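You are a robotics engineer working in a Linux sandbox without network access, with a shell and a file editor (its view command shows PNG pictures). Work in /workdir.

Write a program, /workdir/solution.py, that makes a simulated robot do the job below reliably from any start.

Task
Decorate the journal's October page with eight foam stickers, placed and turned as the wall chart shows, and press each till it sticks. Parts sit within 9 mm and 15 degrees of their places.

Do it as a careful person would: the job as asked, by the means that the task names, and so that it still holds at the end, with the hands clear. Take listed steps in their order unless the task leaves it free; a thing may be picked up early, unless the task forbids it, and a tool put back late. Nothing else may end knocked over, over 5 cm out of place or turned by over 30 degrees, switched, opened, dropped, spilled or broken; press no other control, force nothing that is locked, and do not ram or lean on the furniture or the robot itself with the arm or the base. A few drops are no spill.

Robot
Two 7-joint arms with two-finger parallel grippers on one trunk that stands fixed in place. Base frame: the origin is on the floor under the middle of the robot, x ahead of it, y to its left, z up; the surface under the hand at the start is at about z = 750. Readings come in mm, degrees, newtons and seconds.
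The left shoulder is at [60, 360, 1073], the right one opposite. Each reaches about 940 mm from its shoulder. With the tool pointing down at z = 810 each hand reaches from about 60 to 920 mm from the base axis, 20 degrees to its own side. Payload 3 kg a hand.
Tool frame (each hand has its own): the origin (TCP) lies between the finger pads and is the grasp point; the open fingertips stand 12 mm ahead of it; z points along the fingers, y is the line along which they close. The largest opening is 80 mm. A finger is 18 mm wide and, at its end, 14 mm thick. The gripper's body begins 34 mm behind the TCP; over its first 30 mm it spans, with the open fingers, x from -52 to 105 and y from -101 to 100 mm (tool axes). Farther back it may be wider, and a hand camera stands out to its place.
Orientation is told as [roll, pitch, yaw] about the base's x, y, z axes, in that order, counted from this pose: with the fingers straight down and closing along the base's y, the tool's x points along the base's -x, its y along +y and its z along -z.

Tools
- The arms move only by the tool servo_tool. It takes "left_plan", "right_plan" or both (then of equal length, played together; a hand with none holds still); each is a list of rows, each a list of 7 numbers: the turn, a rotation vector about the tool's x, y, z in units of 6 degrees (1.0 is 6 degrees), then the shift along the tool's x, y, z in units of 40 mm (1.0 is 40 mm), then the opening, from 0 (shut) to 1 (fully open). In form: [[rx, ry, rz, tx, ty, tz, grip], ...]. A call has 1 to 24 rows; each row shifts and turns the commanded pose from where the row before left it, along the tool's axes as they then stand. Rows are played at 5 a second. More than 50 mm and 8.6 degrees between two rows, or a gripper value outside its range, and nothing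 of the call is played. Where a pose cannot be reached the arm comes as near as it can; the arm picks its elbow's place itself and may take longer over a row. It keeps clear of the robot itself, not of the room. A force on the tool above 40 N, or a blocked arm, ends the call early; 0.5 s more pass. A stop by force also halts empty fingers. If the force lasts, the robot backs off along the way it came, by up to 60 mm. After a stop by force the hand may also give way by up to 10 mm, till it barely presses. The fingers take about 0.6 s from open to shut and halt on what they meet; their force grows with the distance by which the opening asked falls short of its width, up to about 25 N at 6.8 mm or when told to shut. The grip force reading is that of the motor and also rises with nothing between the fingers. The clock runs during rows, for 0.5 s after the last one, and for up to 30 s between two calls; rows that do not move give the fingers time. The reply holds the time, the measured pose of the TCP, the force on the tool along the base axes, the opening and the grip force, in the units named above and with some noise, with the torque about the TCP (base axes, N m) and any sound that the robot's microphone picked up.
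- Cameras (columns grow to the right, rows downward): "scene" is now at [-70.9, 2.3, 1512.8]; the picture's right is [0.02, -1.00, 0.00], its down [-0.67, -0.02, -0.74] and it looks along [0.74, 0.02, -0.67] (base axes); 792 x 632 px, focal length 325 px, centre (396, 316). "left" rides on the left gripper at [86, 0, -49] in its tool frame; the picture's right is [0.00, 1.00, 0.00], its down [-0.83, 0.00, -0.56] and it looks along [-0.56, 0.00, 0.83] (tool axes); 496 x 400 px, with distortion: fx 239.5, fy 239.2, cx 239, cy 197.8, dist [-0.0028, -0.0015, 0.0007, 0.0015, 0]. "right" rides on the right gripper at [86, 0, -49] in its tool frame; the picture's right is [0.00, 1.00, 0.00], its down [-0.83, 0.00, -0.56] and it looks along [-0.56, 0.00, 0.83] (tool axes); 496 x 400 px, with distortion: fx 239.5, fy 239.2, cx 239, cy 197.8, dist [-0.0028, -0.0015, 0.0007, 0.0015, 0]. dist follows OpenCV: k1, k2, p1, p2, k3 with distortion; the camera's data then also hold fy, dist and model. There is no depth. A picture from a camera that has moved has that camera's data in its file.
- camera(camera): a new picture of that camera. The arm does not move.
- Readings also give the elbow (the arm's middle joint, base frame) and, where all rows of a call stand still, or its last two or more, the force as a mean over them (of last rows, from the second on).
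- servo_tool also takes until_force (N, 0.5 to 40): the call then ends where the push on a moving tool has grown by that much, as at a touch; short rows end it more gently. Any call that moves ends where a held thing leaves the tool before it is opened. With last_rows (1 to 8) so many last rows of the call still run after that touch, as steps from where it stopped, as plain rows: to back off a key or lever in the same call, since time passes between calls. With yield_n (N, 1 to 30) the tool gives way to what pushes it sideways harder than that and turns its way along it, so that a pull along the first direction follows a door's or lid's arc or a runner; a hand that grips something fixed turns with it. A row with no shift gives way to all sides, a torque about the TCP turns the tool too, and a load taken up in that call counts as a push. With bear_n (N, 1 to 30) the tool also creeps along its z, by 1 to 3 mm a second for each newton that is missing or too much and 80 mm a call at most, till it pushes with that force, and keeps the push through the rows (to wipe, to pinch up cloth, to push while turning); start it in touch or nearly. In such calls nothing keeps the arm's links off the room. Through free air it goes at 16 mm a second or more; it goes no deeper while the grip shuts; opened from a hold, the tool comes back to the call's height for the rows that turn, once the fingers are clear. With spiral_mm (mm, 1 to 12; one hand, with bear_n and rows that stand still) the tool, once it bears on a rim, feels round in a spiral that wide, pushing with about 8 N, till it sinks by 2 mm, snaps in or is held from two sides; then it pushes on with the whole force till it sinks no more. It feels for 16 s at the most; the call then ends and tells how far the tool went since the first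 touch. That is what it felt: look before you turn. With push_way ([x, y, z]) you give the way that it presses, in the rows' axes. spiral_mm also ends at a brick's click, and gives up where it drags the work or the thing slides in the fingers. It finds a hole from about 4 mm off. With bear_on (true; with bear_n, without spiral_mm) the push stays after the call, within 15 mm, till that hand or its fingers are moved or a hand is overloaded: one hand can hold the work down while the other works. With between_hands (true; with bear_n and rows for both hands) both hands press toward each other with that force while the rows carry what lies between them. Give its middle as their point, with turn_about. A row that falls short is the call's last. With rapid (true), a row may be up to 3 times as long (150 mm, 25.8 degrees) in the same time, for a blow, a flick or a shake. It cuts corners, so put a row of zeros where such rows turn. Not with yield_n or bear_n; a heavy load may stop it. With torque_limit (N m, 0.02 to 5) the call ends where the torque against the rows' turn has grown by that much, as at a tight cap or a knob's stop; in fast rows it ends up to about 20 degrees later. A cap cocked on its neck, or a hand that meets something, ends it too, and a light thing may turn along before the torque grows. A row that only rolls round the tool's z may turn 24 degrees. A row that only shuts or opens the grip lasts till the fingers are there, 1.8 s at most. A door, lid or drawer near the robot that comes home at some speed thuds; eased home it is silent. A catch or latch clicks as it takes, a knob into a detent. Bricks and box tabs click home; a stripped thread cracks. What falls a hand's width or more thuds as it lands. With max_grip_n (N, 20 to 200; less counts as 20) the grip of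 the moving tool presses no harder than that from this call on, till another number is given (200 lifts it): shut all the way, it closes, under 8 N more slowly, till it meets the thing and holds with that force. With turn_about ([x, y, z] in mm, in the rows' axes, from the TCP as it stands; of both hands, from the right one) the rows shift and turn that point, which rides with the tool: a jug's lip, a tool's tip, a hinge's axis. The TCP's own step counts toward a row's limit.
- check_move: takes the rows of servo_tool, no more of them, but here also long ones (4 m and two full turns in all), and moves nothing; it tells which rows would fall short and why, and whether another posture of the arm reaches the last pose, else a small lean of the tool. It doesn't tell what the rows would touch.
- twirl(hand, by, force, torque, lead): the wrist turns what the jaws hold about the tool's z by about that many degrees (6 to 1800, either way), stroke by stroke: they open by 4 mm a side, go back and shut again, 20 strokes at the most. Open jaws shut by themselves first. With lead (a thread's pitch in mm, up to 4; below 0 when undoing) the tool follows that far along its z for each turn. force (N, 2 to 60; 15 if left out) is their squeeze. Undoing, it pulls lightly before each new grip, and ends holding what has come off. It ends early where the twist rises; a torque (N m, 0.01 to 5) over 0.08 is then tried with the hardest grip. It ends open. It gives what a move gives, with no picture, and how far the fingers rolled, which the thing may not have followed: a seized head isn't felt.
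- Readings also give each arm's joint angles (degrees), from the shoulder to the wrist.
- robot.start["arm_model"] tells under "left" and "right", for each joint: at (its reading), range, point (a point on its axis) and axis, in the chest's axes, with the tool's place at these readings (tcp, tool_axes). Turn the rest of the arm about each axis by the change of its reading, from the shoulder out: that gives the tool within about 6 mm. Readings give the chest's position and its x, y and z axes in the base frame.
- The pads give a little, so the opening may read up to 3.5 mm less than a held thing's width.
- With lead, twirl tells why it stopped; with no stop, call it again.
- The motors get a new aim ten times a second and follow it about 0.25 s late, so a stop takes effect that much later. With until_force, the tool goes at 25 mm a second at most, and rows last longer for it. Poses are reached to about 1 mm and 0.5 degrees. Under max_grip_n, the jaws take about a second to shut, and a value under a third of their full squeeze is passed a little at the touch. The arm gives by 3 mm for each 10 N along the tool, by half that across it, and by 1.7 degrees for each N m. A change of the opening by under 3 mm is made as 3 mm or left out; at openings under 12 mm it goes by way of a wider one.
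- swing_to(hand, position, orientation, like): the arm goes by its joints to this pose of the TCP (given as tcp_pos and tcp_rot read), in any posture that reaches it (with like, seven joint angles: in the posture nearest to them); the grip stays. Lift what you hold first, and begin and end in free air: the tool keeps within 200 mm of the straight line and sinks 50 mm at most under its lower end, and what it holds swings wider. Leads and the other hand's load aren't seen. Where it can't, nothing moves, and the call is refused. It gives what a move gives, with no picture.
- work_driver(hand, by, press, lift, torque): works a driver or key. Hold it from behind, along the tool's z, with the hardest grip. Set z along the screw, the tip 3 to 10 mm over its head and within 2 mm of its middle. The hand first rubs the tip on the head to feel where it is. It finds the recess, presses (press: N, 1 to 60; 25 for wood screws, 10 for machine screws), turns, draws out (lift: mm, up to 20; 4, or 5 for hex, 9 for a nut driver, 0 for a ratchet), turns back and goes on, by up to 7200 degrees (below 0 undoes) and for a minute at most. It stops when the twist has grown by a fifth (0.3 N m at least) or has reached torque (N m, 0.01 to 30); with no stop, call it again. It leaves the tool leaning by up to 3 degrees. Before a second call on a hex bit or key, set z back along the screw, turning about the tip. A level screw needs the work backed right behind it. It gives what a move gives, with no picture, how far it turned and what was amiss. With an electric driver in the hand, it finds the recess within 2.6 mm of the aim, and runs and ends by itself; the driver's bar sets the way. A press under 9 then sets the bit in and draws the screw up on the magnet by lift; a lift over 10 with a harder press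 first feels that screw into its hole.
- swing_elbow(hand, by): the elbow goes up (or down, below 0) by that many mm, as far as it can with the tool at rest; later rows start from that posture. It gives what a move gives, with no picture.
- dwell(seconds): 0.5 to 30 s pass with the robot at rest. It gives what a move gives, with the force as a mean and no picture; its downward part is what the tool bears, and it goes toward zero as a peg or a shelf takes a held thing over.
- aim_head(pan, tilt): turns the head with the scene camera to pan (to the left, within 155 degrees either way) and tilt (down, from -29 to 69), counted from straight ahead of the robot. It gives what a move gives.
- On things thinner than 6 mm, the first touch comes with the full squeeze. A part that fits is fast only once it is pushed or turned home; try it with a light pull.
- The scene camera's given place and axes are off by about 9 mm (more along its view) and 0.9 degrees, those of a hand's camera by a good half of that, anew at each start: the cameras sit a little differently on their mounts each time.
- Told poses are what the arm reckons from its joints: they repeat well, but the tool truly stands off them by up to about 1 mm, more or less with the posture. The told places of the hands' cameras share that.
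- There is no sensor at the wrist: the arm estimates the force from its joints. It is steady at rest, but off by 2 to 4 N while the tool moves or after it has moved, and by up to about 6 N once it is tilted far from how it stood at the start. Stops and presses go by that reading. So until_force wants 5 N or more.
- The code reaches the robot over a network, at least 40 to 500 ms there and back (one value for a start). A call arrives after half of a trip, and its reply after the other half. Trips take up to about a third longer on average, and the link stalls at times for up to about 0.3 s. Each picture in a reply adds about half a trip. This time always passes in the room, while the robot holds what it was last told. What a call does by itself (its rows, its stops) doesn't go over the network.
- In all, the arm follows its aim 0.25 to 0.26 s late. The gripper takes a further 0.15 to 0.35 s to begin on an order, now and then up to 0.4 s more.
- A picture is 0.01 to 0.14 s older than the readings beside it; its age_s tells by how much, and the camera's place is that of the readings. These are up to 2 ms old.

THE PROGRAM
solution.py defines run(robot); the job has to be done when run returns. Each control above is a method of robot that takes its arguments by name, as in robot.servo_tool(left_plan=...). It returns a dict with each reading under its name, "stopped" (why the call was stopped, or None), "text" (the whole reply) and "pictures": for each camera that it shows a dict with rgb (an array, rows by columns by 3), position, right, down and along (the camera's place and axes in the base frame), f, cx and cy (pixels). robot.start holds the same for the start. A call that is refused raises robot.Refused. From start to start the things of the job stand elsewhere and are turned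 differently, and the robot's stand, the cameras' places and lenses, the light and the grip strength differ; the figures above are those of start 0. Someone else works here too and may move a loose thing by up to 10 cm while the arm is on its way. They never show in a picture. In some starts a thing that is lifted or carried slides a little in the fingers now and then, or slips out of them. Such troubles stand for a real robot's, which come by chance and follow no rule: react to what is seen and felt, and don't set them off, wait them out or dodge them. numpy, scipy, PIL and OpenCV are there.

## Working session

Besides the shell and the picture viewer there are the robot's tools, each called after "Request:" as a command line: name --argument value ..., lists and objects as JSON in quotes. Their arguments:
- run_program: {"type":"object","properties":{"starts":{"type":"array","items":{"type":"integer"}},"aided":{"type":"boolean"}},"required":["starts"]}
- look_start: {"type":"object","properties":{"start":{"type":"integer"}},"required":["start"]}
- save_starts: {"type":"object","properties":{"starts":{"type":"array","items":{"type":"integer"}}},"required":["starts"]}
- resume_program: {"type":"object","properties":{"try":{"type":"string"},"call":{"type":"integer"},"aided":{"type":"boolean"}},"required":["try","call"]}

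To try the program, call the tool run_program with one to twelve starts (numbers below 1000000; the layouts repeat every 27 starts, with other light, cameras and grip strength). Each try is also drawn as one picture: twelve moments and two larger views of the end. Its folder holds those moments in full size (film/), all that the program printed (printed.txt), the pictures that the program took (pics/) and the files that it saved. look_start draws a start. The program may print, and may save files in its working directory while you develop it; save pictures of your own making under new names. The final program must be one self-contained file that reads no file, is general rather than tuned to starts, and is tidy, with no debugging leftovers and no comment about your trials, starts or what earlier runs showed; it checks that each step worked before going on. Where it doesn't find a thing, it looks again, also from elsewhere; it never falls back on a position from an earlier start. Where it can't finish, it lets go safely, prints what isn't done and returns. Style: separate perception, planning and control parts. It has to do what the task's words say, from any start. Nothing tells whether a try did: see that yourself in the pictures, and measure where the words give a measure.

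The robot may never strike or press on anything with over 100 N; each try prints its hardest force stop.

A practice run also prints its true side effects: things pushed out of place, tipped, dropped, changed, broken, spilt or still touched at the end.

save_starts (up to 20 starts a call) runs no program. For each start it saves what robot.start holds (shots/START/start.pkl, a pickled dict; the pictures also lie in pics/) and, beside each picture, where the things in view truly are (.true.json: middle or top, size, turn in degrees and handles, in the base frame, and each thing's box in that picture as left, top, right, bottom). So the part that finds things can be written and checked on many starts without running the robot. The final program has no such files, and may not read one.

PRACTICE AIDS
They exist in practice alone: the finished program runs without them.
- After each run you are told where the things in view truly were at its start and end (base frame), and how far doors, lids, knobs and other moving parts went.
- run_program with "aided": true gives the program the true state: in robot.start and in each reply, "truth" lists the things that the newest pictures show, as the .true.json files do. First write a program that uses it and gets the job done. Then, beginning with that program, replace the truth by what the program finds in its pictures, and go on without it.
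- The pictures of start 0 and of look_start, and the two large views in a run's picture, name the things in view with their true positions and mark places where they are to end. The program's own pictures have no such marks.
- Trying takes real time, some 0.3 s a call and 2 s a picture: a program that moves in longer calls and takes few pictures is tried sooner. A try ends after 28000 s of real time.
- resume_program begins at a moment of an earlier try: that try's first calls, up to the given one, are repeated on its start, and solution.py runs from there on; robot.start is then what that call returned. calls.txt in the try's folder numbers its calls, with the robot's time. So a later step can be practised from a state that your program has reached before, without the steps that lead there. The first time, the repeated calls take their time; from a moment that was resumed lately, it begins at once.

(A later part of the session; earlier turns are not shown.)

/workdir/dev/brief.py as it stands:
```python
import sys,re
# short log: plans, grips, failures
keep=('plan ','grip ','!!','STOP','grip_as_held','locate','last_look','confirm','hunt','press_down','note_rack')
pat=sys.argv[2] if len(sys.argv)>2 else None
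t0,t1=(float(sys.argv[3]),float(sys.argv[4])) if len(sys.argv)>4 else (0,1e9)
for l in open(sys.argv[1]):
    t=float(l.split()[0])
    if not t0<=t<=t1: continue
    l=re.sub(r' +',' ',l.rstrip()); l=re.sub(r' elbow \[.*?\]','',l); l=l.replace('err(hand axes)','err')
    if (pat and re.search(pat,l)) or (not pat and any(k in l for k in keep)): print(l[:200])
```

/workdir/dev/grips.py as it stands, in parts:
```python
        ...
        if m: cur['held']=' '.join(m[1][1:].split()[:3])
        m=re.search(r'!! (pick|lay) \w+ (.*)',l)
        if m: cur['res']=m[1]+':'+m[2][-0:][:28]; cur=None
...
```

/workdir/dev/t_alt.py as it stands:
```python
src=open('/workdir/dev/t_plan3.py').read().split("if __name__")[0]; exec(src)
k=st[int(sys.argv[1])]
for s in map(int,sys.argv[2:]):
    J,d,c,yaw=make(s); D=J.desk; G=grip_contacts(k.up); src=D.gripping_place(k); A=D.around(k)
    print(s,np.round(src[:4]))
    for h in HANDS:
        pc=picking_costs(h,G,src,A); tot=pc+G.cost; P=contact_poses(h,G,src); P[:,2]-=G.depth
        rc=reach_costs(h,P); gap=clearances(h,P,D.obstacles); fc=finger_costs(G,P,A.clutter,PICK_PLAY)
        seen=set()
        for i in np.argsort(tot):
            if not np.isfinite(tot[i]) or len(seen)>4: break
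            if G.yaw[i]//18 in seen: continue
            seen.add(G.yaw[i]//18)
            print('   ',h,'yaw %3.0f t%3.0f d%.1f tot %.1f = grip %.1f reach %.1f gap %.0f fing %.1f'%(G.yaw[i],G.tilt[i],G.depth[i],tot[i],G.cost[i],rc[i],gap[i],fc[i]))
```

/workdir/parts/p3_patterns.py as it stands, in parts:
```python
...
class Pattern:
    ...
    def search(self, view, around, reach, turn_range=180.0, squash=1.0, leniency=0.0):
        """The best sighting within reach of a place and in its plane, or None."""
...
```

```bash
cd /workdir && for d in runs/025_*; do echo "== $d"; cat $d/fin.txt; echo; done; python3 dev/brief.py runs/025_start21/log.txt 'topple|confirm|!!|locate|STOP|plan' 200 1000 | cut -c1-190
```

```text
== runs/025_start0
r y90 t-20 d7.5 off 0 0 sq 5.3 5.6 | r y90 t-20 d7.5 off 3 0 sq 3.5 4.3 | r y90 t-20 d7.5 off -3 0 sq 4.8 5.5 | r y90 t-20 d7.5 off 0 1.0 sq 4.3 4.2 | r y90 t-20 d7.5 off 0 -0.7 sq 4.1 4.1 | 
donut moves 1 5 True it wasn't where it had been seen | cupcake moves 1 5 True the fingers didn't get hold of it | macaron moves 1 2 True  | 
== runs/025_start10
l y180 t25 d0.0 off 0 0 FAIL the left arm was stopped: stopped in row 3 (left hand): the held thing left the tool; the commanded pose is now the measured one 
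cheesecake moves 1 2 True the fingers didn't get hold of it | cupcake moves 1 5 False it couldn't be brought to its place | chocolate cake first FAIL there is no room to turn it over
chocolate cake moves 1 5 False it couldn't be brought to its place | 
== runs/025_start14
l y180 t32 d0.0 off 0 0 FAIL the left arm was stopped: stopped in row 3 (left hand): the held thing left the tool; the commanded pose is now the measured one 
ice lolly moves 1 3 True  | strawberry moves 1 3 False it wasn't found | donut moves 1 3 True  | 
== runs/025_start21
r y60 t-20 d7.5 off 0 0 sq 5.3 5.5 | r y60 t-20 d5.0 off 3 0 sq 4.5 5.5 | r y60 t-20 d7.5 off -3 0 sq 5.1 4.6 | r y60 t-20 d5.0 off 0 1.0 sq 5.3 5.8 | r y60 t-20 d5.0 off 0 -0.7 sq 4.9 5.2 | 
ice lolly moves 2 1 False it wasn't found | cupcake moves 2 2 True it wasn't where it had been seen | strawberry moves 1 5 False it couldn't be brought to its place | 
== runs/025_start24
r y60 t-25 d5.0 off 0 0 sq 5.8 5.7 | r y60 t-25 d5.0 off 3 0 sq 5.9 5.9 | r y60 t-25 d5.0 off -3 0 sq 5.7 5.9 | r y60 t-25 d5.0 off 0 1.0 sq 6.9 6.2 | r y60 t-20 d5.0 off 0 -0.7 sq 6.0 5.9 | 
cupcake moves 1 1 True  | strawberry moves 1 4 False it wasn't found | donut moves 1 0 False it wasn't found | 
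== runs/025_start3
r y60 t-25 d5.0 off 0 0 sq 4.1 4.6 | r y60 t-25 d5.0 off 3 0 sq 4.5 4.7 | r y60 t-25 d5.0 off -3 0 sq 3.6 3.6 | r y60 t-25 d5.0 off 0 1.0 sq 4.9 4.2 | r y60 t-25 d5.0 off 0 -0.7 sq 4.3 4.6 | 
strawberry moves 1 0 False it wasn't found | macaron moves 1 2 True  | ice lolly moves 1 0 False it wasn't found | 
== runs/025_start6
r y60 t-25 d5.0 off 0 0 sq 6.4 6.5 | r y60 t-25 d5.0 off 3 0 sq 6.7 6.0 | r y60 t-25 d5.0 off -3 0 sq 6.0 6.6 | r y60 t-25 d5.0 off 0 1.0 sq 5.2 5.4 | r y60 t-25 d5.0 off 0 -0.7 sq 6.7 6.8 | 
cupcake first FAIL it slipped out of the fingers
cupcake moves 2 1 True  | chocolate cake moves 1 2 True  | cheesecake moves 1 1 True  | 
== runs/025_start9
r y54 t-20 d0.0 off 0 0 FAIL the fingers didn't get hold of it 
cheesecake moves 1 2 True  | cupcake moves 1 1 True  | ice lolly moves 1 4 True  | 
 203.1 c94 locate ice cream -> (821.8 -0.8 782.0 -6.3) off [350.53 6.40] TRUE (822.7 -1.8 782.0 -6.0) tilt 0 err [ 1.2 -0.7] -0
 203.1 c94 plan [[3.09 right <x-2.0 y-6.2 yaw60 t-20 d5.0 o48.4 w45.3 c1.8>] (545.0 243.5 761.0 0.1)]
 236.3 c107 locate ice cream -> (820.7 1.3 782.0 -6.2) off [348.19 6.30] TRUE (821.7 0.2 782.0 -6.0) tilt 0 err [ 1.3 -0.7] -0
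 236.3 c107 plan [[4.07 right <x-2.0 y-6.2 yaw60 t-20 d5.0 o48.4 w45.3 c1.8>] (545.0 243.5 761.0 0.1)]
 269.8 c121 locate ice lolly -> (749.1 43.5 782.0 23.8) off [198.47 23.71] TRUE back [750.0, 45.0, 780.0] yaw -87.0 tilt 0
 269.8 c121 plan [[0.11 right <x-0.4 y-3.1 yaw60 t-8 d5.0 o35.0 w32.0 c-0.5>] (545.0 259.5 761.0 0.1)]
 285.5 c127 STOP stopped in row 7 (right hand): the held thing left the tool; the comma right pose [751.2 39.8 787.5 83.1 -8.1] F [-1.7 1.6 0. ] open 26.0 asked 26.0 sq 1.2
 322.9 c145 locate ice lolly -> (545.2 262.0 761.0 0.5) off [137.83 0.55] TRUE back [545.0, 264.0, 759.0] yaw -109.0 tilt 0
 322.9 c145 plan [[3.80 left <x-1.1 y-0.0 yaw300 t-25 d0.0 o27.6 w27.4 c3.5>] None]
 336.2 c151 STOP stopped in row 6 (left hand): the held thing left the tool; the comman left pose [543.1 261.5 772.9 -59.6 -25. ] F [-0.9 0.3 1.2] open 21.6 asked 22.9 sq 22.6
 339.7 c153 topple left ice lolly <x-1.1 y-0.0 yaw300 t-25 d0.0 o27.6 w27.4 c3.5>
 379.6 c169 confirm relief (432.7 253.0 767.5 -51.9) -> (432.7 250.3 756.0 -52.9 lean -4 3)
 379.6 c169 locate ice lolly -> (432.7 250.3 754.0 -52.9) off [247.35 52.84] TRUE back [431.0, 249.0, 752.0] yaw 57.0 tilt 180
 379.6 c169 plan [[3.57 left <x-2.0 y-1.7 yaw240 t-25 d0.0 o27.7 w27.4 c3.5>] None]
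 401.2 c177 !! pick Failure the fingers didn't get hold of it
 401.2 c177 !! transfer Failure the fingers didn't get hold of it
 491.6 c213 confirm relief (662.4 144.3 767.5 118.8) -> None
 556.0 c239 !! hunt Impasse it wasn't found
 556.0 c239 !! locate Impasse it wasn't found
 561.2 c242 locate cupcake -> (695.1 -68.9 782.0 -16.5) off [429.07 16.41] TRUE back [697.0, -70.0, 780.0] yaw -87.0 tilt 0
 561.2 c242 plan [[-0.78 right <x0.8 y-1.2 yaw108 t-8 d5.0 o33.5 w30.4 c-0.8>] (543.2 251.8 761.0 -30.1)]
 610.5 c264 locate cupcake -> (544.2 253.0 761.0 -29.9) off [75.34 29.89] TRUE back [543.0, 252.0, 759.0] yaw -100.0 tilt 0
 610.5 c264 plan [[4.11 left <x0.6 y-0.8 yaw288 t-25 d0.0 o30.5 w30.4 c3.7>] None]
 626.9 c271 topple left cupcake <x0.6 y-0.8 yaw288 t-25 d0.0 o30.5 w30.4 c3.7>
 667.4 c289 confirm tint (394.0 335.4 767.5 154.1) -> (392.6 335.8 754.8 154.1 lean -4 -0)
 667.4 c289 locate cupcake -> (392.6 335.8 754.0 154.1) off [137.11 154.15] TRUE (392.3 336.4 754.0 154.0) tilt 0 err [0.7 0.2] 0
 667.4 c289 plan [[1.98 right <x4.4 y1.2 yaw186 t8 d0.0 o25.5 w25.5 c1.2>] (543.4 251.9 761.0 -0.0)]
 682.3 c295 !! last_look Failure it wasn't where it had been seen
 682.3 c295 !! pick Failure it wasn't where it had been seen
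 682.3 c295 !! transfer Failure it wasn't where it had been seen
 706.0 c309 confirm tint (390.9 419.3 767.5 145.2) -> (390.8 425.2 756.0 144.7 lean 1 0)
 706.0 c309 locate cupcake -> (390.8 425.2 754.0 144.7) off [170.00 144.76] TRUE (389.1 424.4 754.0 145.0) tilt 0 err [1.7 0.8] -0
 706.0 c309 plan [[3.62 left <x-0.1 y1.4 yaw288 t20 d0.0 o30.5 w30.4 c2.0>] None]
 751.5 c331 locate cupcake -> (528.4 326.7 761.0 -1.0) off [0.92 0.97] TRUE (527.0 328.3 761.0 -1.0) tilt 0 err [1.9 0.8] -0
 757.0 c334 locate strawberry -> (693.3 -15.6 782.0 3.4) off [364.64 3.44] TRUE back [693.0, -14.0, 780.0] yaw -87.0 tilt 0
 757.0 c334 plan [[3.03 right <x0.6 y-3.9 yaw90 t-25 d7.5 o33.5 w30.5 c2.3>] None]
 781.3 c343 topple right strawberry <x0.6 y-3.9 yaw90 t-25 d7.5 o33.5 w30.5 c2.3>
 808.1 c357 confirm relief (453.4 229.6 767.5 149.5) -> (459.0 229.8 755.6 149.5 lean -9 -3)
 808.1 c357 locate strawberry -> (459.0 229.8 754.0 149.5) off [153.72 149.55] TRUE back [458.0, 230.0, 752.0] yaw 68.0 tilt 0
 808.1 c357 plan [[4.05 right <x2.5 y0.2 yaw0 t-25 d0.0 o25.0 w25.0 c4.0>] None]
 820.2 c361 !! last_look Failure it wasn't where it had been seen
 820.2 c361 !! pick Failure it wasn't where it had been seen
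 820.2 c361 !! transfer Failure it wasn't where it had been seen
 835.1 c372 confirm relief (459.4 229.9 767.5 149.0) -> (458.1 230.5 755.9 152.1 lean 8 7)
 835.1 c372 locate strawberry -> (458.1 230.5 754.0 152.1) off [153.96 152.21] TRUE back [458.0, 230.0, 752.0] yaw 68.0 tilt 0
 835.1 c372 plan [[4.17 right <x2.5 y-0.1 yaw348 t-25 d0.0 o25.2 w25.2 c4.1>] None]
 841.5 c375 !! last_look Failure it wasn't where it had been seen
 841.5 c375 !! pick Failure it wasn't where it had been seen
 841.5 c375 !! transfer Failure it wasn't where it had been seen
 857.5 c387 confirm relief (459.3 230.0 767.5 148.4) -> (458.2 230.5 756.3 151.4 lean 6 6)
 857.5 c387 locate strawberry -> (458.2 230.5 754.0 151.4) off [153.83 151.44] TRUE back [458.0, 230.0, 752.0] yaw 68.0 tilt 0
 857.5 c387 plan [[4.18 right <x0.7 y-0.4 yaw204 t-25 d0.0 o24.9 w24.9 c4.1>] None]
 868.1 c391 !! last_look Failure it wasn't where it had been seen
 868.1 c391 !! pick Failure it wasn't where it had been seen
 868.1 c391 !! transfer Failure it wasn't where it had been seen
 883.0 c402 confirm relief (457.5 229.8 767.5 147.3) -> (459.1 229.6 755.7 149.3 lean 3 -6)
 883.0 c402 locate strawberry -> (459.1 229.6 754.0 149.3) off [153.79 149.38] TRUE back [458.0, 230.0, 752.0] yaw 68.0 tilt 0
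 883.0 c402 plan [[4.31 right <x1.0 y-0.1 yaw336 t-25 d0.0 o25.4 w25.3 c4.3>] None]
 892.2 c405 !! last_look Failure it wasn't where it had been seen
 892.2 c405 !! pick Failure it wasn't where it had been seen
 892.2 c405 !! transfer Failure it wasn't where it had been seen
 908.2 c417 confirm relief (459.2 229.5 767.5 148.2) -> (458.3 230.7 754.3 152.2 lean 9 3)
 908.2 c417 locate strawberry -> (458.3 230.7 754.0 152.2) off [153.63 152.28] TRUE back [458.0, 230.0, 752.0] yaw 68.0 tilt 0
 908.2 c417 plan [[4.79 right <x0.6 y-0.3 yaw192 t-25 d0.0 o25.2 w25.2 c4.7>] None]
 918.6 c421 !! last_look Failure it wasn't where it had been seen
 918.6 c421 !! pick Failure it wasn't where it had been seen
 918.6 c421 !! transfer Failure it wasn't where it had been seen
 933.7 c432 confirm relief (457.7 229.9 767.5 148.6) -> (458.4 229.3 757.3 149.9 lean 0 -5)
 933.7 c432 locate strawberry -> (458.4 229.3 757.3 149.9) off [154.46 149.93] TRUE back [458.0, 230.0, 752.0] yaw 68.0 tilt 0
```

```bash
cd /workdir && for s in 0 3 6 9 10 14 24; do echo "== $s"; python3 dev/brief.py runs/025_start$s/log.txt 'topple|confirm.*None|!! (pick|hunt|lay|last)|locate|STOP' 0 2000 | grep -v 'ice cream ->' | sed -E 's/off \[[^]]*\]//; s/the held thing left the tool; the comman?//; s/<x[^ ]* y[^ ]* /</; s/ err .*//; s/stopped in row//' | grep -v '782.0' | grep -v "pick Failure it wasn" | cut -c1-150; done | cut -c1-140 > view/a.txt; wc -l view/a.txt; head -150 view/a.txt
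```

```text
185 view/a.txt
== 0
 146.6 c72 STOP  6 (right hand):  right pose [845.6 -95. 785. 71.4 -20. ] F [-0.5 0.5 2.7] open 35.7 asked 39.9 sq 13.9
 179.4 c86 STOP  5 (right hand):  right pose [842.4 -99.3 785.5 68.7 -20. ] F [0.1 0.6 3.7] open 36.9 asked 39.9 sq 2.3
 213.9 c101 STOP  7 (right hand):  right pose [842.8 -95.5 786. 64.7 -20.1] F [-1.8 2.2 2.3] open 39.5 asked 39.9 sq 0.4
 246.3 c115 STOP  5 (right hand):  right pose [841.4 -93.8 785. 62.2 -20. ] F [-0.4 0.5 1.6] open 35.7 asked 39.9 sq 13.9
 278.2 c130 topple right donut <yaw102 t-20 d5.0 o32.5 w29.4 c1.2>
 305.8 c144 locate donut -> (410.0 246.3 754.0 67.9) 
 326.2 c152 topple right donut <yaw78 t-25 d0.0 o29.7 w29.3 c3.6>
 350.2 c166 locate donut -> (424.6 278.9 754.0 -55.7)  TRUE back [426.0, 280.0, 752.0] yaw 60.0 tilt 180
 356.9 c169 !! last_look Failure it wasn't where it had been seen
 372.3 c180 locate donut -> (424.4 279.5 754.0 -30.8)  TRUE back [426.0, 280.0, 752.0] yaw 60.0 tilt 180
 398.1 c191 topple right donut <yaw48 t-25 d0.0 o30.2 w30.2 c4.2>
 424.1 c204 locate donut -> (394.2 237.3 754.0 23.6)  TRUE (395.5 237.2 754.0 23.0) tilt 0
 470.1 c225 locate donut -> (540.4 209.8 761.0 -3.3)  TRUE (541.6 210.4 761.0 -2.0) tilt 0
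 514.8 c248 locate donut -> (684.3 226.1 761.0 0.3)  TRUE (685.6 223.3 761.0 1.0) tilt 0
 539.1 c257 topple left cupcake <yaw288 t-20 d7.5 o33.8 w30.7 c0.4>
 569.3 c273 locate cupcake -> (340.6 216.8 754.0 85.9)  TRUE back [340.0, 216.0, 752.0] yaw 155.0 tilt 180
 593.1 c282 topple left cupcake <yaw72 t-25 d0.0 o30.8 w30.7 c3.4>
 601.3 c284 STOP  17 (left hand): the arm was blocked (forearm on somethi left pose [ 428.7 231.5 806.1 -109. 79.7] F [-3.2 1.5 -1.6] open 2
 604.7 c285 !! topple Failure the left arm was stopped:  17 (left hand): the arm was blocked (forearm on something outside); the commanded p
 634.6 c301 locate cupcake -> (431.0 238.6 754.0 178.8)  TRUE back [430.0, 236.0, 752.0] yaw -112.0 tilt 180
 665.3 c312 !! pick Failure the fingers didn't get hold of it
 691.6 c326 locate cupcake -> (356.8 213.0 754.0 171.5) 
 717.7 c335 topple right cupcake <yaw72 t-25 d0.0 o30.8 w30.7 c3.4>
 743.0 c348 locate cupcake -> (367.2 209.2 754.0 -160.4)  TRUE back [368.0, 208.0, 752.0] yaw -91.0 tilt 180
 763.2 c356 topple right cupcake <yaw252 t-25 d0.0 o30.8 w30.7 c3.4>
 786.6 c369 locate cupcake -> (430.9 254.3 754.0 -44.5)  TRUE (432.2 254.4 754.0 -44.0) tilt 0
 831.3 c390 locate cupcake -> (525.0 274.9 761.0 0.1)  TRUE (526.2 276.1 761.0 0.0) tilt 0
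 854.0 c400 STOP  6 (right hand):  right pose [852.3 -44.1 785.7 57.4 -25.1] F [-0.2 -0.3 2.6] open 33.6 asked 37.0 sq 15.5
 857.9 c402 topple right macaron <yaw66 t-25 d7.5 o46.1 w43.0 c4.1>
 889.2 c418 locate macaron -> (393.4 219.3 754.0 -167.6)  TRUE back [393.0, 220.0, 752.0] yaw -78.0 tilt 180
 909.7 c426 topple right macaron <yaw0 t-25 d0.0 o24.0 w24.0 c3.1>
 933.2 c439 locate macaron -> (410.1 248.0 754.0 -17.8)  TRUE (410.9 248.4 754.0 -18.0) tilt 0
 987.1 c463 locate macaron -> (609.6 180.9 761.0 -0.8)  TRUE (610.8 181.1 761.0 -1.0) tilt 0
== 3
 178.8 c86 STOP  5 (right hand):  right pose [ 881.1 -172.7 786.9 50.5 -25. ] F [-0.5 -1.5 1.3] open 35.9 asked 40.8 sq 14.6
 277.4 c127 topple right strawberry <yaw84 t-25 d7.5 o35.2 w32.0 c2.8>
 403.8 c181 !! hunt Impasse it wasn't found
 403.8 c181 !! locate Impasse it wasn't found
 431.4 c192 topple right macaron <yaw0 t-25 d0.0 o23.5 w23.5 c3.1>
 460.5 c206 locate macaron -> (384.3 55.0 754.0 122.1)  TRUE back [383.0, 56.0, 752.0] yaw -148.0 tilt 180
 486.7 c215 topple right macaron <yaw0 t-25 d0.0 o23.5 w23.5 c3.1>
 516.0 c229 locate macaron -> (396.5 60.9 754.0 157.5)  TRUE (396.3 60.6 754.0 158.0) tilt 0
 569.5 c252 locate macaron -> (611.7 80.3 761.0 0.4)  TRUE (610.6 79.9 761.0 1.0) tilt 0
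 595.5 c262 topple right ice lolly <yaw54 t-25 d5.0 o35.1 w32.1 c2.3>
 712.7 c314 !! hunt Impasse it wasn't found
 712.7 c314 !! locate Impasse it wasn't found
== 6
 114.3 c57 STOP  5 (right hand):  right pose [852. -69.3 787.9 57. -25. ] F [ 1.5 0.5 -0.5] open 36.0 asked 39.7 sq 16.5
 181.7 c84 STOP  4 (right hand):  right pose [847.8 -69.6 787.3 58.5 -25. ] F [ 0.8 -0.2 -0.7] open 36.0 asked 39.7 sq 17.2
 216.7 c98 STOP  7 (right hand):  right pose [849.2 -65.1 788.9 58.1 -25. ] F [-0.3 0.3 0.5] open 36.0 asked 39.7 sq 15.6
 251.3 c112 STOP  6 (right hand):  right pose [848.6 -64.5 787.4 57.8 -25. ] F [-0.2 0.8 1. ] open 35.6 asked 39.7 sq 16.5
 281.6 c126 STOP  4 (right hand):  right pose [ 730.2 -137.4 781.8 95.2 0. ] F [-0.4 0.1 1.7] open 21.4 asked 24.6 sq 18.2
 313.9 c142 locate cupcake -> (544.2 211.3 761.0 -0.3)  TRUE back [542.0, 209.0, 759.0] yaw -70.0 tilt 0
 331.8 c149 STOP  3 (right hand):  right pose [544.2 211.4 771.6 11.4 -25. ] F [-0.3 -0.1 0.9] open 20.8 asked 20.7 sq 3.5
 335.5 c151 topple right cupcake <yaw12 t-25 d0.0 o25.7 w25.2 c3.7>
 335.5 c151 !! topple Failure it slipped out of the fingers
 356.1 c163 locate cupcake -> (543.3 210.9 761.0 0.3)  TRUE (544.1 211.0 761.0 1.0) tilt 0
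 394.7 c184 locate cupcake -> (527.0 276.7 761.0 0.5)  TRUE (527.1 276.0 761.0 1.0) tilt 0
 428.6 c196 topple right chocolate cake <yaw72 t-25 d7.5 o27.7 w24.6 c2.5>
 458.6 c210 locate chocolate cake -> (397.7 241.3 754.0 32.3)  TRUE back [396.0, 240.0, 752.0] yaw 140.0 tilt 180
 482.7 c218 STOP  4 (right hand):  right pose [393.7 244.3 764.3 -16.6 -24.9] F [-0. 0.3 1.3] open 19.5 asked 19.8 sq 27.3
 486.4 c220 topple right chocolate cake <yaw312 t-25 d0.0 o24.3 w24.3 c5.4>
 515.4 c234 locate chocolate cake -> (415.8 236.4 754.0 -92.1)  TRUE (413.9 236.5 754.0 -92.0) tilt 0
 532.8 c241 STOP  3 (right hand):  right pose [410.8 238. 761.8 134.8 -0.2] F [0.4 0.2 1.1] open 16.8 asked 19.8 sq 19.6
 560.5 c256 locate chocolate cake -> (529.6 186.5 761.0 1.5)  TRUE (528.5 183.9 761.0 2.0) tilt 0
 587.8 c266 topple right cheesecake <yaw312 t-25 d0.0 o21.3 w21.3 c4.0>
 619.5 c280 locate cheesecake -> (412.8 236.4 754.0 9.7)  TRUE (410.5 235.7 754.0 10.0) tilt 0
 637.0 c287 STOP  5 (right hand):  right pose [410.6 238.6 762.1 141.4 0. ] F [1.9 1.1 0.7] open 13.9 asked 16.7 sq 26.2
 663.0 c302 locate cheesecake -> (528.1 233.5 761.0 -0.5)  TRUE (524.6 232.6 761.0 0.0) tilt 0
== 9
 114.5 c58 STOP  3 (right hand):  right pose [834.4 -55.8 792. 63.1 -19.7] F [ 0.7 0. -1.1] open 41.2 asked 42.6 sq 0.1
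 118.5 c60 !! pick Failure the fingers didn't get hold of it
 150.0 c73 topple right cheesecake <yaw312 t-25 d0.0 o21.1 w21.1 c4.0>
 181.6 c88 locate cheesecake -> (419.2 233.5 754.0 -92.0)  TRUE back [421.0, 234.0, 752.0] yaw -2.0 tilt 180
 204.3 c96 topple right cheesecake <yaw228 t-25 d0.0 o21.1 w21.1 c4.0>
 227.9 c109 locate cheesecake -> (403.1 196.7 754.0 -82.4)  TRUE (404.5 196.5 754.0 -83.0) tilt 0
 275.1 c130 locate cheesecake -> (524.5 230.4 761.0 1.2)  TRUE (525.5 229.5 761.0 2.0) tilt 0
 302.3 c140 STOP  6 (right hand):  right pose [ 726.8 -146.7 785.7 -72.8 -20. ] F [-1.4 1.1 0.2] open 25.1 asked 24.1 sq 6.2
 306.3 c142 topple right cupcake <yaw288 t-20 d5.0 o33.1 w30.1 c0.9>
 338.3 c157 locate cupcake -> (457.0 303.6 754.0 112.4)  TRUE (458.3 302.7 754.0 112.0) tilt 0
 390.3 c180 locate cupcake -> (525.9 273.9 761.0 -0.9)  TRUE (526.1 277.1 761.0 -1.0) tilt 0
 423.5 c192 topple right ice lolly <yaw72 t-20 d5.0 o36.0 w33.0 c1.9>
 451.7 c206 locate ice lolly -> (418.2 240.4 754.0 45.7)  TRUE back [421.0, 240.0, 752.0] yaw 156.0 tilt 180
 474.8 c214 topple right ice lolly <yaw60 t-25 d0.0 o28.0 w27.8 c3.5>
 498.9 c227 locate ice lolly -> (383.5 222.5 754.0 168.8)  TRUE back [384.0, 224.0, 752.0] yaw -82.0 tilt 180
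 521.4 c235 topple right ice lolly <yaw60 t-25 d0.0 o28.0 w27.8 c3.5>
 546.6 c248 locate ice lolly -> (410.5 244.1 754.0 93.9)  TRUE (411.6 243.9 754.0 94.0) tilt 0
 594.6 c270 locate ice lolly -> (557.9 192.4 761.0 -31.3)  TRUE (559.2 192.3 761.0 -30.0) tilt 0
 616.6 c278 STOP  3 (left hand):  left pose [558. 190.2 772.8 -91.1 -24.8] F [ 0.1 -2.2 0.5] open 23.2 asked 23.3 sq 5.5
 642.9 c293 locate ice lolly -> (678.8 177.8 761.0 0.8)  TRUE (677.8 181.5 761.0 1.0) tilt 0
== 10
 136.4 c57 STOP  3 (left hand):  left pose [ 833.1 10.7 805.3 -196. 25. ] F [2. 0.5 0.4] open 35.5 asked 35.7 sq 0.0
 169.2 c70 topple left cheesecake <yaw312 t-25 d0.0 o21.1 w21.0 c4.0>
 221.4 c89 locate cheesecake -> (446.3 296.5 754.0 87.9)  TRUE (445.4 295.7 754.0 88.0) tilt 0
 244.5 c96 STOP  7 (left hand):  left pose [444.8 294.6 764.3 39.6 8. ] F [ 1.1 0.8 -0.1] open 16.2 asked 16.5 sq 0.0
 256.2 c101 !! pick Failure the fingers didn't get hold of it
 274.7 c112 locate cheesecake -> (444.9 294.3 754.0 87.2)  TRUE (445.4 295.7 754.0 88.0) tilt 0
 325.3 c133 locate cheesecake -> (524.8 330.8 761.0 -1.4)  TRUE (523.6 330.6 761.0 0.0) tilt 0
 347.2 c142 STOP  3 (left hand):  left pose [695.9 -30.6 786.9 -98.2 -19.9] F [1.5 0.5 0.6] open 24.1 asked 24.6 sq 6.6
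 351.8 c144 topple left cupcake <yaw288 t-20 d7.5 o33.6 w30.6 c0.5>
 401.3 c162 locate cupcake -> (373.6 299.2 757.6 177.1)  TRUE back [372.0, 297.0, 752.0] yaw -113.0 tilt 180
 433.7 c172 STOP  4 (left hand):  left pose [ 372.6 298.4 766.9 -194.6 -25.2] F [-1. 1.1 -0.8] open 20.2 asked 20.6 sq 2.8
 438.3 c174 !! pick Failure the fingers didn't get hold of it
 468.2 c187 locate cupcake -> (349.6 302.7 754.0 -169.8) 
 489.8 c194 STOP  4 (right hand):  right pose [350.3 302.7 764.6 82.6 -24.9] F [1. 0.4 4. ] open 21.8 asked 26.1 sq 12.3
 493.9 c196 topple right cupcake <yaw252 t-25 d0.0 o30.6 w30.6 c3.6>
 493.9 c196 !! topple Failure it slipped out of the fingers
 512.7 c207 locate cupcake -> (350.5 303.6 754.0 -168.3) 
 535.0 c215 topple right cupcake <yaw252 t-25 d0.0 o30.6 w30.6 c3.6>
 564.9 c228 locate cupcake -> (382.8 231.0 754.0 -57.1) 
 594.3 c237 topple right cupcake <yaw252 t-25 d0.0 o30.6 w30.6 c3.6>
 628.5 c251 locate cupcake -> (388.5 240.5 754.0 -11.2)  TRUE back [391.0, 241.0, 752.0] yaw 59.0 tilt 180
 656.3 c259 STOP  6 (right hand):  right pose [388.9 239.2 764.6 241.2 -25. ] F [-0.8 -2.5 -1.3] open 26.2 asked 26.1 sq 3.6
 660.5 c261 topple right cupcake <yaw252 t-25 d0.0 o30.6 w30.6 c3.6>
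 696.1 c275 locate cupcake -> (383.1 227.0 754.0 -85.2)  TRUE back [386.0, 225.0, 752.0] yaw -15.0 tilt 180
 726.7 c286 topple right chocolate cake <yaw90 t-25 d0.0 o24.0 w24.0 c4.4>
 726.7 c286 !! topple Failure there is no room to turn it over
 777.7 c308 STOP  2 (left hand):  left pose [755.9 -40.4 800.7 -86.7 -8.1] F [1.3 0.8 0.2] open 19.4 asked 19.5 sq 0.0
 870.6 c339 STOP  13 (left hand):  left pose [533.1 15.3 812.7 -80.7 -14.5] F [1.1 0.2 0.4] open 19.2 asked 19.5 sq 0.1
 870.6 c339 !! lay Failure the left arm was stopped:  13 (left hand): ded pose is now the measured one
 920.7 c359 locate chocolate cake -> (487.3 -12.1 762.0 154.1)  TRUE back [487.0, -13.0, 752.0] yaw -98.0 tilt 180
 956.8 c371 !! pick Failure the fingers didn't get hold of it
1004.7 c389 locate chocolate cake -> (487.9 -12.8 754.0 154.1)  TRUE back [487.0, -13.0, 752.0] yaw -98.0 tilt 180
1033.4 c398 STOP  4 (left hand):  left pose [ 486.7 -18.8 765.7 -104.4 -24.6] F [2.2 0.8 0.4] open 19.0 asked 19.5 sq 22.2
1037.6 c400 topple left chocolate cake <yaw102 t-25 d0.0 o24.0 w24.0 c4.6>
1047.4 c402 STOP  17 (left hand): the arm was blocked (forearm on somethi left pose [431.6 328.7 818.9 -94.7 78.2] F [-1.1 1.2 -5. ] open 20
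1051.1 c403 !! topple Failure the left arm was stopped:  17 (left hand): the arm was blocked (forearm on something outside); the commanded p
1083.5 c417 locate chocolate cake -> (432.2 340.0 758.7 166.1)  TRUE back [431.0, 340.0, 752.0] yaw -86.0 tilt 180
1115.9 c428 !! pick Failure the fingers didn't get hold of it
1143.8 c442 locate chocolate cake -> (432.2 340.0 758.2 166.1)  TRUE back [431.0, 340.0, 752.0] yaw -86.0 tilt 180
== 14
 122.8 c59 STOP  3 (left hand):  left pose [ 853.4 15.2 804.6 -188.6 32. ] F [ 0.9 -1.6 -0.6] open 34.8 asked 35.3 sq 0.1
 150.3 c71 topple left ice lolly <yaw252 t-20 d7.5 o35.8 w32.7 c1.6>
 182.0 c85 locate ice lolly -> (480.3 288.9 757.4 132.9)  TRUE back [480.0, 292.0, 752.0] yaw -118.0 tilt 180
 204.9 c93 topple left ice lolly <yaw60 t-25 d0.0 o27.6 w27.4 c3.5>
 231.4 c106 locate ice lolly -> (411.9 304.8 754.0 -151.3)  TRUE (411.3 305.9 754.0 -151.0) tilt 0
 279.1 c130 locate ice lolly -> (542.6 309.4 761.0 -29.5)  TRUE (542.2 310.3 761.0 -30.0) tilt 0
 323.3 c151 locate ice lolly -> (680.7 277.7 761.0 -4.4)  TRUE (679.7 279.6 761.0 -4.0) tilt 0
 343.0 c159 STOP  7 (left hand):  left pose [723.2 12.1 786.2 -95.1 -24.7] F [-0.2 -0.6 0.9] open 21.5 asked 24.7 sq 15.6
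 347.1 c161 topple left strawberry <yaw264 t-25 d7.5 o33.8 w30.7 c2.2>
 391.2 c178 locate strawberry -> (431.0 300.5 754.0 1.0)  TRUE back [431.0, 301.0, 752.0] yaw 92.0 tilt 180
 413.2 c186 topple left strawberry <yaw204 t-25 d0.0 o25.3 w25.3 c3.7>
 442.3 c201 locate strawberry -> (466.4 270.9 754.0 -6.4)  TRUE back [466.0, 272.0, 752.0] yaw -92.0 tilt 0
 473.6 c210 STOP  4 (left hand):  left pose [ 465.7 271.5 765.9 -178.8 -25.1] F [-0.8 -0.5 1.1] open 21.5 asked 21.5 sq 3.0
 477.3 c212 topple left strawberry <yaw180 t-25 d0.0 o26.0 w26.0 c4.0>
 504.3 c225 locate strawberry -> (445.3 297.3 754.0 -125.8) 
 526.7 c234 topple left strawberry <yaw336 t-25 d0.0 o25.3 w25.3 c3.7>
 562.0 c249 confirm relief (674.0 -45.0 767.5 11.2) -> None
 567.0 c253 confirm relief (869.8 -27.0 716.6 -54.1 lean -1 40) -> None
```

```bash
cd /workdir && for d in 024_start1012 024_start1015 024_start1002 024_start1009 025_start10; do echo "== $d"; grep -n -B3 -A6 '!! lay' runs/$d/log.txt | grep -E 'STOP|grip |confirm|locate|note_page' | sed -E 's/the held thing left the tool; the comman?//; s/elbow.*//' | cut -c1-200; done; python3 - <<'E'
import re
for d in ('024_start1012','024_start1015'):
    L=open('/workdir/runs/%s/calls.txt'%d).read().split('\n')
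    for i,l in enumerate(L):
        if 'left the tool' in l: print(d,l[:260])
E
grep -h "off [1-9]\|FAIL" /dev/null; python3 dev/brief.py runs/025_start10/log.txt '.' 95 140 | cut -c1-220;  python3 dev/brief.py runs/025_start14/log.txt 'feel|grip|STOP|last' 95 125 | cut -c1-220; python3 dev/brief.py runs/025_start9/log.txt 'plan|locate|feel|grip|STOP|last' 50 120 | cut -c1-220
```

```text
== 024_start1012
72- 316.6 c145          grip 32.28 6.00 -> True right pose [746.1 -37.1 785.7  83.9   0.2] F [1.7 2.4 0.3] open 27.4 asked 26.3 sq 4.8 
74- 323.0 c147         STOP stopped in row 18 (right hand): the held thing left the tool; the comm right pose [531.2 158.  881.2  29.5  -5. ] F [0.9 1.  1.1] open 25.9 asked 26.3 sq 0.0 
78- 332.0 c152      note_page View -> True right (605.6 231.2 757.0 0.7) [([605.0, 230.0, 753.0], -90.0)]
81- 421.3 c191     !! locate Impasse it wasn't found
== 024_start1015
81- 330.0 c160          grip 32.27 6.00 -> True left pose [ 755.7   13.3  785.1 -103.2    0.1] F [1.4 0.5 1.5] open 27.5 asked 26.3 sq 5.1 
83- 337.0 c162         STOP stopped in row 22 (left hand):  left pose [ 476.7  148.1  880.4 -119.7   -0.3] F [ 0.   0.9 -0.5] open 26.2 asked 26.3 sq 0.1 
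90- 434.6 c211     !! locate Impasse it wasn't found
== 024_start1002
== 024_start1009
42- 197.8 c99           grip 29.92 4.50 -> True left pose [709.5  76.5 793.5 -43.7   8.1] F [-2.2 -0.4  1.2] open 26.5 asked 25.4 sq 2.6 
44- 208.3 c103         STOP stopped in row 8 (left hand):  left pose [562.1 311.2 849.6 -36.2   7.8] F [-1.2 -0.7 -0.9] open 25.5 asked 25.4 sq 0.0 
48- 216.5 c108      note_page View -> True left (605.8 329.3 757.0 -0.1) []
51- 311.7 c153     !! locate Impasse it wasn't found
89- 471.3 c224          grip 23.50 4.50 -> True left pose [834.9  65.5 793.5  -6.3 -13.9] F [-1.8 -1.   3.1] open 20.5 asked 19.0 sq 3.8 
91- 476.3 c226         STOP stopped in row 14 (left hand):  left pose [626.4  57.6 829.9  -4.  -13.8] F [ 0.9 -1.9 -0.2] open 19.0 asked 19.0 sq 0.0 
97- 517.9 c244        confirm macaron (655.6 -15.0 767.5 89.6) -> (659.1 -18.0 756.5 89.7 lean 1 1) 
98- 517.9 c244      locate macaron -> (659.1 -18.0 754.0 89.7) off [302.75 89.92] TRUE (659.1 -17.4 754.0 90.0) tilt 0 err(hand axes) [-0.2 -0.6] -0
== 025_start10
171- 865.2 c337          grip 24.02 4.50 -> True left pose [757.8 -47.8 793.5 -76.1 -14.4] F [ 1.3 -0.3  2.4] open 20.6 asked 19.5 sq 3.7 
173- 870.6 c339         STOP stopped in row 13 (left hand):  left pose [533.1  15.3 812.7 -80.7 -14.5] F [1.1 0.2 0.4] open 19.2 asked 19.5 sq 0.1 
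179- 920.7 c359        confirm relief (488.8 -8.9 767.5 153.1) -> (487.3 -12.1 758.8 154.1 lean -8 3) 
180- 920.7 c359      locate chocolate cake -> (487.3 -12.1 762.0 154.1) off [298.09 153.92] TRUE back [487.0, -13.0, 752.0] yaw -98.0 tilt 180
 111.6 c48 feel_down [539.3 294. 769. 0.2 0. ] 4.00 4.50 -> True left pose [539. 294.2 770.3 0.6 0.1] F [0.5 1.1 0.6] open 15.5 asked 15.0 sq 0.0
 113.0 c49 pick left ice cream <x1.0 y0.2 yaw180 t25 d0.0 o42.5 w40.2 c3.3>
 126.6 c53 last_look left ice cream [7.00 12.00] -> (831.6 10.7 782.0 -16.0) TRUE (830.8 10.8 782.0 -16.0) tilt 0 err [-0.8 -0.2] -0
 132.3 c55 feel_down [ 832.6 10.6 794.7 -196. 25. ] 11.00 -> False left pose [ 832.6 10.2 794.8 -196. 24.9] F [1.7 0.5 2.2] open 51.5 asked 51.5 sq 0.0
 135.2 c56 grip 40.18 4.50 -> True left pose [ 832.6 10.4 795. -196. 24.9] F [1.4 0.9 3.4] open 36.4 asked 35.7 sq 1.9
 136.4 c57 STOP stopped in row 3 (left hand): the held thing left the tool; the comman left pose [ 833.1 10.7 805.3 -196. 25. ] F [2. 0.5 0.4] open 35.5 asked 35.7 sq 0.0
 136.4 c57 let_go
 100.8 c50 feel_down [542.4 293. 769. 0.6 0. ] 4.00 4.50 -> True left pose [542.5 292.7 770. 0.4 -0.1] F [ 0. -0.3 0.2] open 16.0 asked 15.0 sq 0.0
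 114.5 c55 last_look left ice cream [7.00 12.00] -> (853.8 15.3 782.0 -8.5) TRUE (853.7 16.1 782.0 -9.0) tilt 0 err [-0.2 0.8] 1
 119.2 c57 feel_down [ 853.8 15.5 794.7 -188.5 32. ] 11.00 -> False left pose [ 854. 14.8 795.1 -188.6 31.9] F [ 0.6 -0.7 -0.6] open 50.9 asked 50.7 sq 0.0
 121.9 c58 grip 39.79 4.50 -> True left pose [ 853.7 15.2 795.9 -188.7 31.9] F [ 0.3 -1. 0.6] open 35.7 asked 35.3 sq 2.9
 122.8 c59 STOP stopped in row 3 (left hand): the held thing left the tool; the comman left pose [ 853.4 15.2 804.6 -188.6 32. ] F [ 0.9 -1.6 -0.6] open 34.8 asked 35.3 sq 0.1
 76.1 c44 locate ice cream -> (834.1 -52.2 782.0 8.9) off [354.97 8.94] TRUE (835.0 -53.1 782.0 9.0) tilt 0 err [ 1.2 -0.3] -0
 76.1 c44 plan [[6.42 right <x0.9 y-2.7 yaw54 t-20 d0.0 o47.6 w47.1 c4.0>] (543.7 191.3 761.0 -0.1)]
 76.1 c44 feel_page right ice cream
 97.4 c50 feel_down [543.7 191.3 769. -0.1 0. ] 4.00 4.50 -> True right pose [543.6 191. 767.8 -0.1 0. ] F [-1.3 0.3 -1.4] open 14.9 asked 15.0 sq 0.1
 107.3 c55 last_look right ice cream [7.00 12.00] -> (833.5 -53.5 782.0 8.9) TRUE (835.0 -53.1 782.0 9.0) tilt 0 err [-1. 1.2] -0
 112.5 c57 feel_down [834.8 -56. 791.9 62.9 -20. ] 11.00 -> False right pose [834.8 -56.3 792.1 63. -19.7] F [ 0. 0.3 -1.6] open 57.0 asked 56.6 sq 0.0
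 114.5 c58 STOP stopped in row 3 (right hand): the held thing left the tool; the comma right pose [834.4 -55.8 792. 63.1 -19.7] F [ 0.7 0. -1.1] open 41.2 asked 42.6 sq 0.1
 118.5 c60 grip 47.12 4.50 -> False right pose [834.5 -55.9 792.1 63. -19.7] F [-0.3 0.4 0.6] open 41.2 asked 39.4 sq 0.0grep: runs/024_start1002/log.txt: No such file or directory
```

```bash
cd /workdir && sed -i "s/'!! (pick|lay) /'!! (pick|lay|topple|transfer) /" dev/grips.py && python3 dev/grips.py 020 021 022 023 024 025 > view/grips.txt; python3 - <<'E'
import re,collections
C=collections.defaultdict(lambda:[0,0,[]])
for l in open('/workdir/view/grips.txt'):
    m=re.search(r'^\S+ \S+ (.{5,6}) [lr] <x\S+ y\S+ yaw(\d+) t(-?\d+) d([\d.]+) .* c(\S+)> ([\d.]+) ',l)
    if not m: continue
    res=l.split('|')[-1].strip()
    if 'came down' in res or 'no room' in res or "wasn't where" in res: continue
    k=('rail' if float(m[6])>775 else 'flat','deep' if float(m[4])>0 else 'skim',int(m[3]))
    C[k][0]+=1
    if res!='ok': C[k][1]+=1; C[k][2].append(m[1][:5].replace(' ','')+str(int(m[2])%180)+res[0]+('' if k[1]=='skim' else '/'+m[4]))
for k in sorted(C): print(k,C[k][0],C[k][1],' '.join(C[k][2]))
E
sed -i 's/len(seen)>4/len(seen)>6/' dev/t_alt.py; python3 dev/t_alt.py 0 9 10 14 | cut -c1-100
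```

```text
('flat', 'skim', -25) 19 0 
('flat', 'skim', -14) 1 0 
('flat', 'skim', -8) 18 3 cupca66p cupca66p cupca66p
('flat', 'skim', 0) 53 4 cupca66p cupca66p cupca66p straw24l
('flat', 'skim', 8) 11 4 chees132p cupca66p cupca72p icec102l
('flat', 'skim', 14) 4 0 
('flat', 'skim', 20) 4 1 cupca66l
('rail', 'deep', -25) 22 1 icec54p/2.5
('rail', 'deep', -20) 20 2 icec60p/2.5 macar60p/2.5
('rail', 'deep', -14) 9 2 icec60p/2.5 icel72p/5.0
('rail', 'deep', -8) 15 0 
('rail', 'deep', 0) 55 3 cupca108p/5.0 icel60l/5.0 icel60l/5.0
('rail', 'deep', 8) 8 1 cupca108p/5.0
('rail', 'deep', 20) 2 0 
('rail', 'deep', 25) 1 1 icec150p/2.5
('rail', 'skim', -20) 3 1 icec54p
('rail', 'skim', -14) 4 2 choco78l macar0l
('rail', 'skim', -8) 12 1 choco78t
('rail', 'skim', 0) 16 1 donut114l
('rail', 'skim', 8) 4 2 donut144l icel120l
('rail', 'skim', 14) 2 1 chees132l
('rail', 'skim', 20) 2 0 
('rail', 'skim', 25) 10 3 choco90p macar0p macar6p
('rail', 'skim', 32) 1 0 
9 [835. -53. 782.   9.]
    right yaw  60 t-20 d5.0 tot 5.3 = grip 1.3 reach 1.6 gap 16 fing 2.3
    right yaw 174 t 20 d0.0 tot 6.7 = grip 2.7 reach 0.2 gap 32 fing 2.2
    right yaw 180 t 25 d0.0 tot 7.2 = grip 3.5 reach 0.0 gap 27 fing 2.2
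    right yaw 354 t-20 d0.0 tot 7.4 = grip 3.5 reach 0.2 gap 21 fing 2.2
    right yaw   0 t-20 d0.0 tot 8.2 = grip 4.0 reach 0.0 gap 21 fing 2.7
    right yaw 132 t 32 d5.0 tot 11.3 = grip 8.4 reach 2.1 gap 15 fing 0.7
    right yaw  48 t-20 d0.0 tot 11.6 = grip 8.9 reach 0.8 gap 21 fing 0.3
10 [831.  11. 782. -16.]
    left yaw 174 t 32 d0.0 tot 6.9 = grip 4.1 reach 0.0 gap 15 fing 1.2
    left yaw 180 t 25 d0.0 tot 7.2 = grip 3.5 reach 0.0 gap 27 fing 2.2
    left yaw 354 t-20 d0.0 tot 8.4 = grip 3.5 reach 1.3 gap 21 fing 2.2
    left yaw   0 t-25 d0.0 tot 9.0 = grip 4.6 reach 0.0 gap 11 fing 2.2
    left yaw 156 t 25 d0.0 tot 12.6 = grip 9.8 reach 1.3 gap 21 fing 0.0
    left yaw 312 t-25 d2.5 tot 12.7 = grip 10.9 reach 1.6 gap 14 fing 0.0
    left yaw 336 t-20 d0.0 tot 13.1 = grip 9.4 reach 2.0 gap 21 fing 0.2
    right yaw  60 t-20 d5.0 tot 5.8 = grip 1.3 reach 2.1 gap 16 fing 2.3
    right yaw 234 t 20 d7.5 tot 7.1 = grip 1.1 reach 1.9 gap 25 fing 4.1
    right yaw 180 t 32 d0.0 tot 9.1 = grip 4.3 reach 1.5 gap 20 fing 1.8
    right yaw  72 t-25 d7.5 tot 9.4 = grip 8.0 reach 0.9 gap 12 fing 0.0
    right yaw 174 t 40 d0.0 tot 10.4 = grip 5.3 reach 1.5 gap 10 fing 1.1
    right yaw 228 t 25 d0.0 tot 13.0 = grip 10.9 reach 0.6 gap 27 fing 0.0
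    right yaw  48 t-25 d0.0 tot 14.8 = grip 12.1 reach 0.5 gap 11 fing 0.0
14 [854.  16. 782.  -9.]
    left yaw 174 t 32 d0.0 tot 7.4 = grip 4.1 reach 0.5 gap 15 fing 1.2
    left yaw 180 t 32 d0.0 tot 8.1 = grip 4.3 reach 0.4 gap 20 fing 1.8
    left yaw 156 t 32 d0.0 tot 17.4 = grip 11.2 reach 1.0 gap 6 fing 0.0
    left yaw 204 t 40 d0.0 tot 20.9 = grip 14.8 reach 1.9 gap 10 fing 1.8
    left yaw   0 t-25 d5.0 tot 83.8 = grip 3.7 reach 2.0 gap 6 fing 74.8
    left yaw 354 t-25 d7.5 tot 94.1 = grip 3.1 reach 1.7 gap 4 fing 83.4
    right yaw 186 t 40 d0.0 tot 16.2 = grip 10.9 reach 1.3 gap 10 fing 1.5
    right yaw 228 t 32 d0.0 tot 17.1 = grip 12.8 reach 2.7 gap 20 fing 0.0
    right yaw 204 t 40 d0.0 tot 20.2 = grip 14.8 reach 1.1 gap 10 fing 1.8
```

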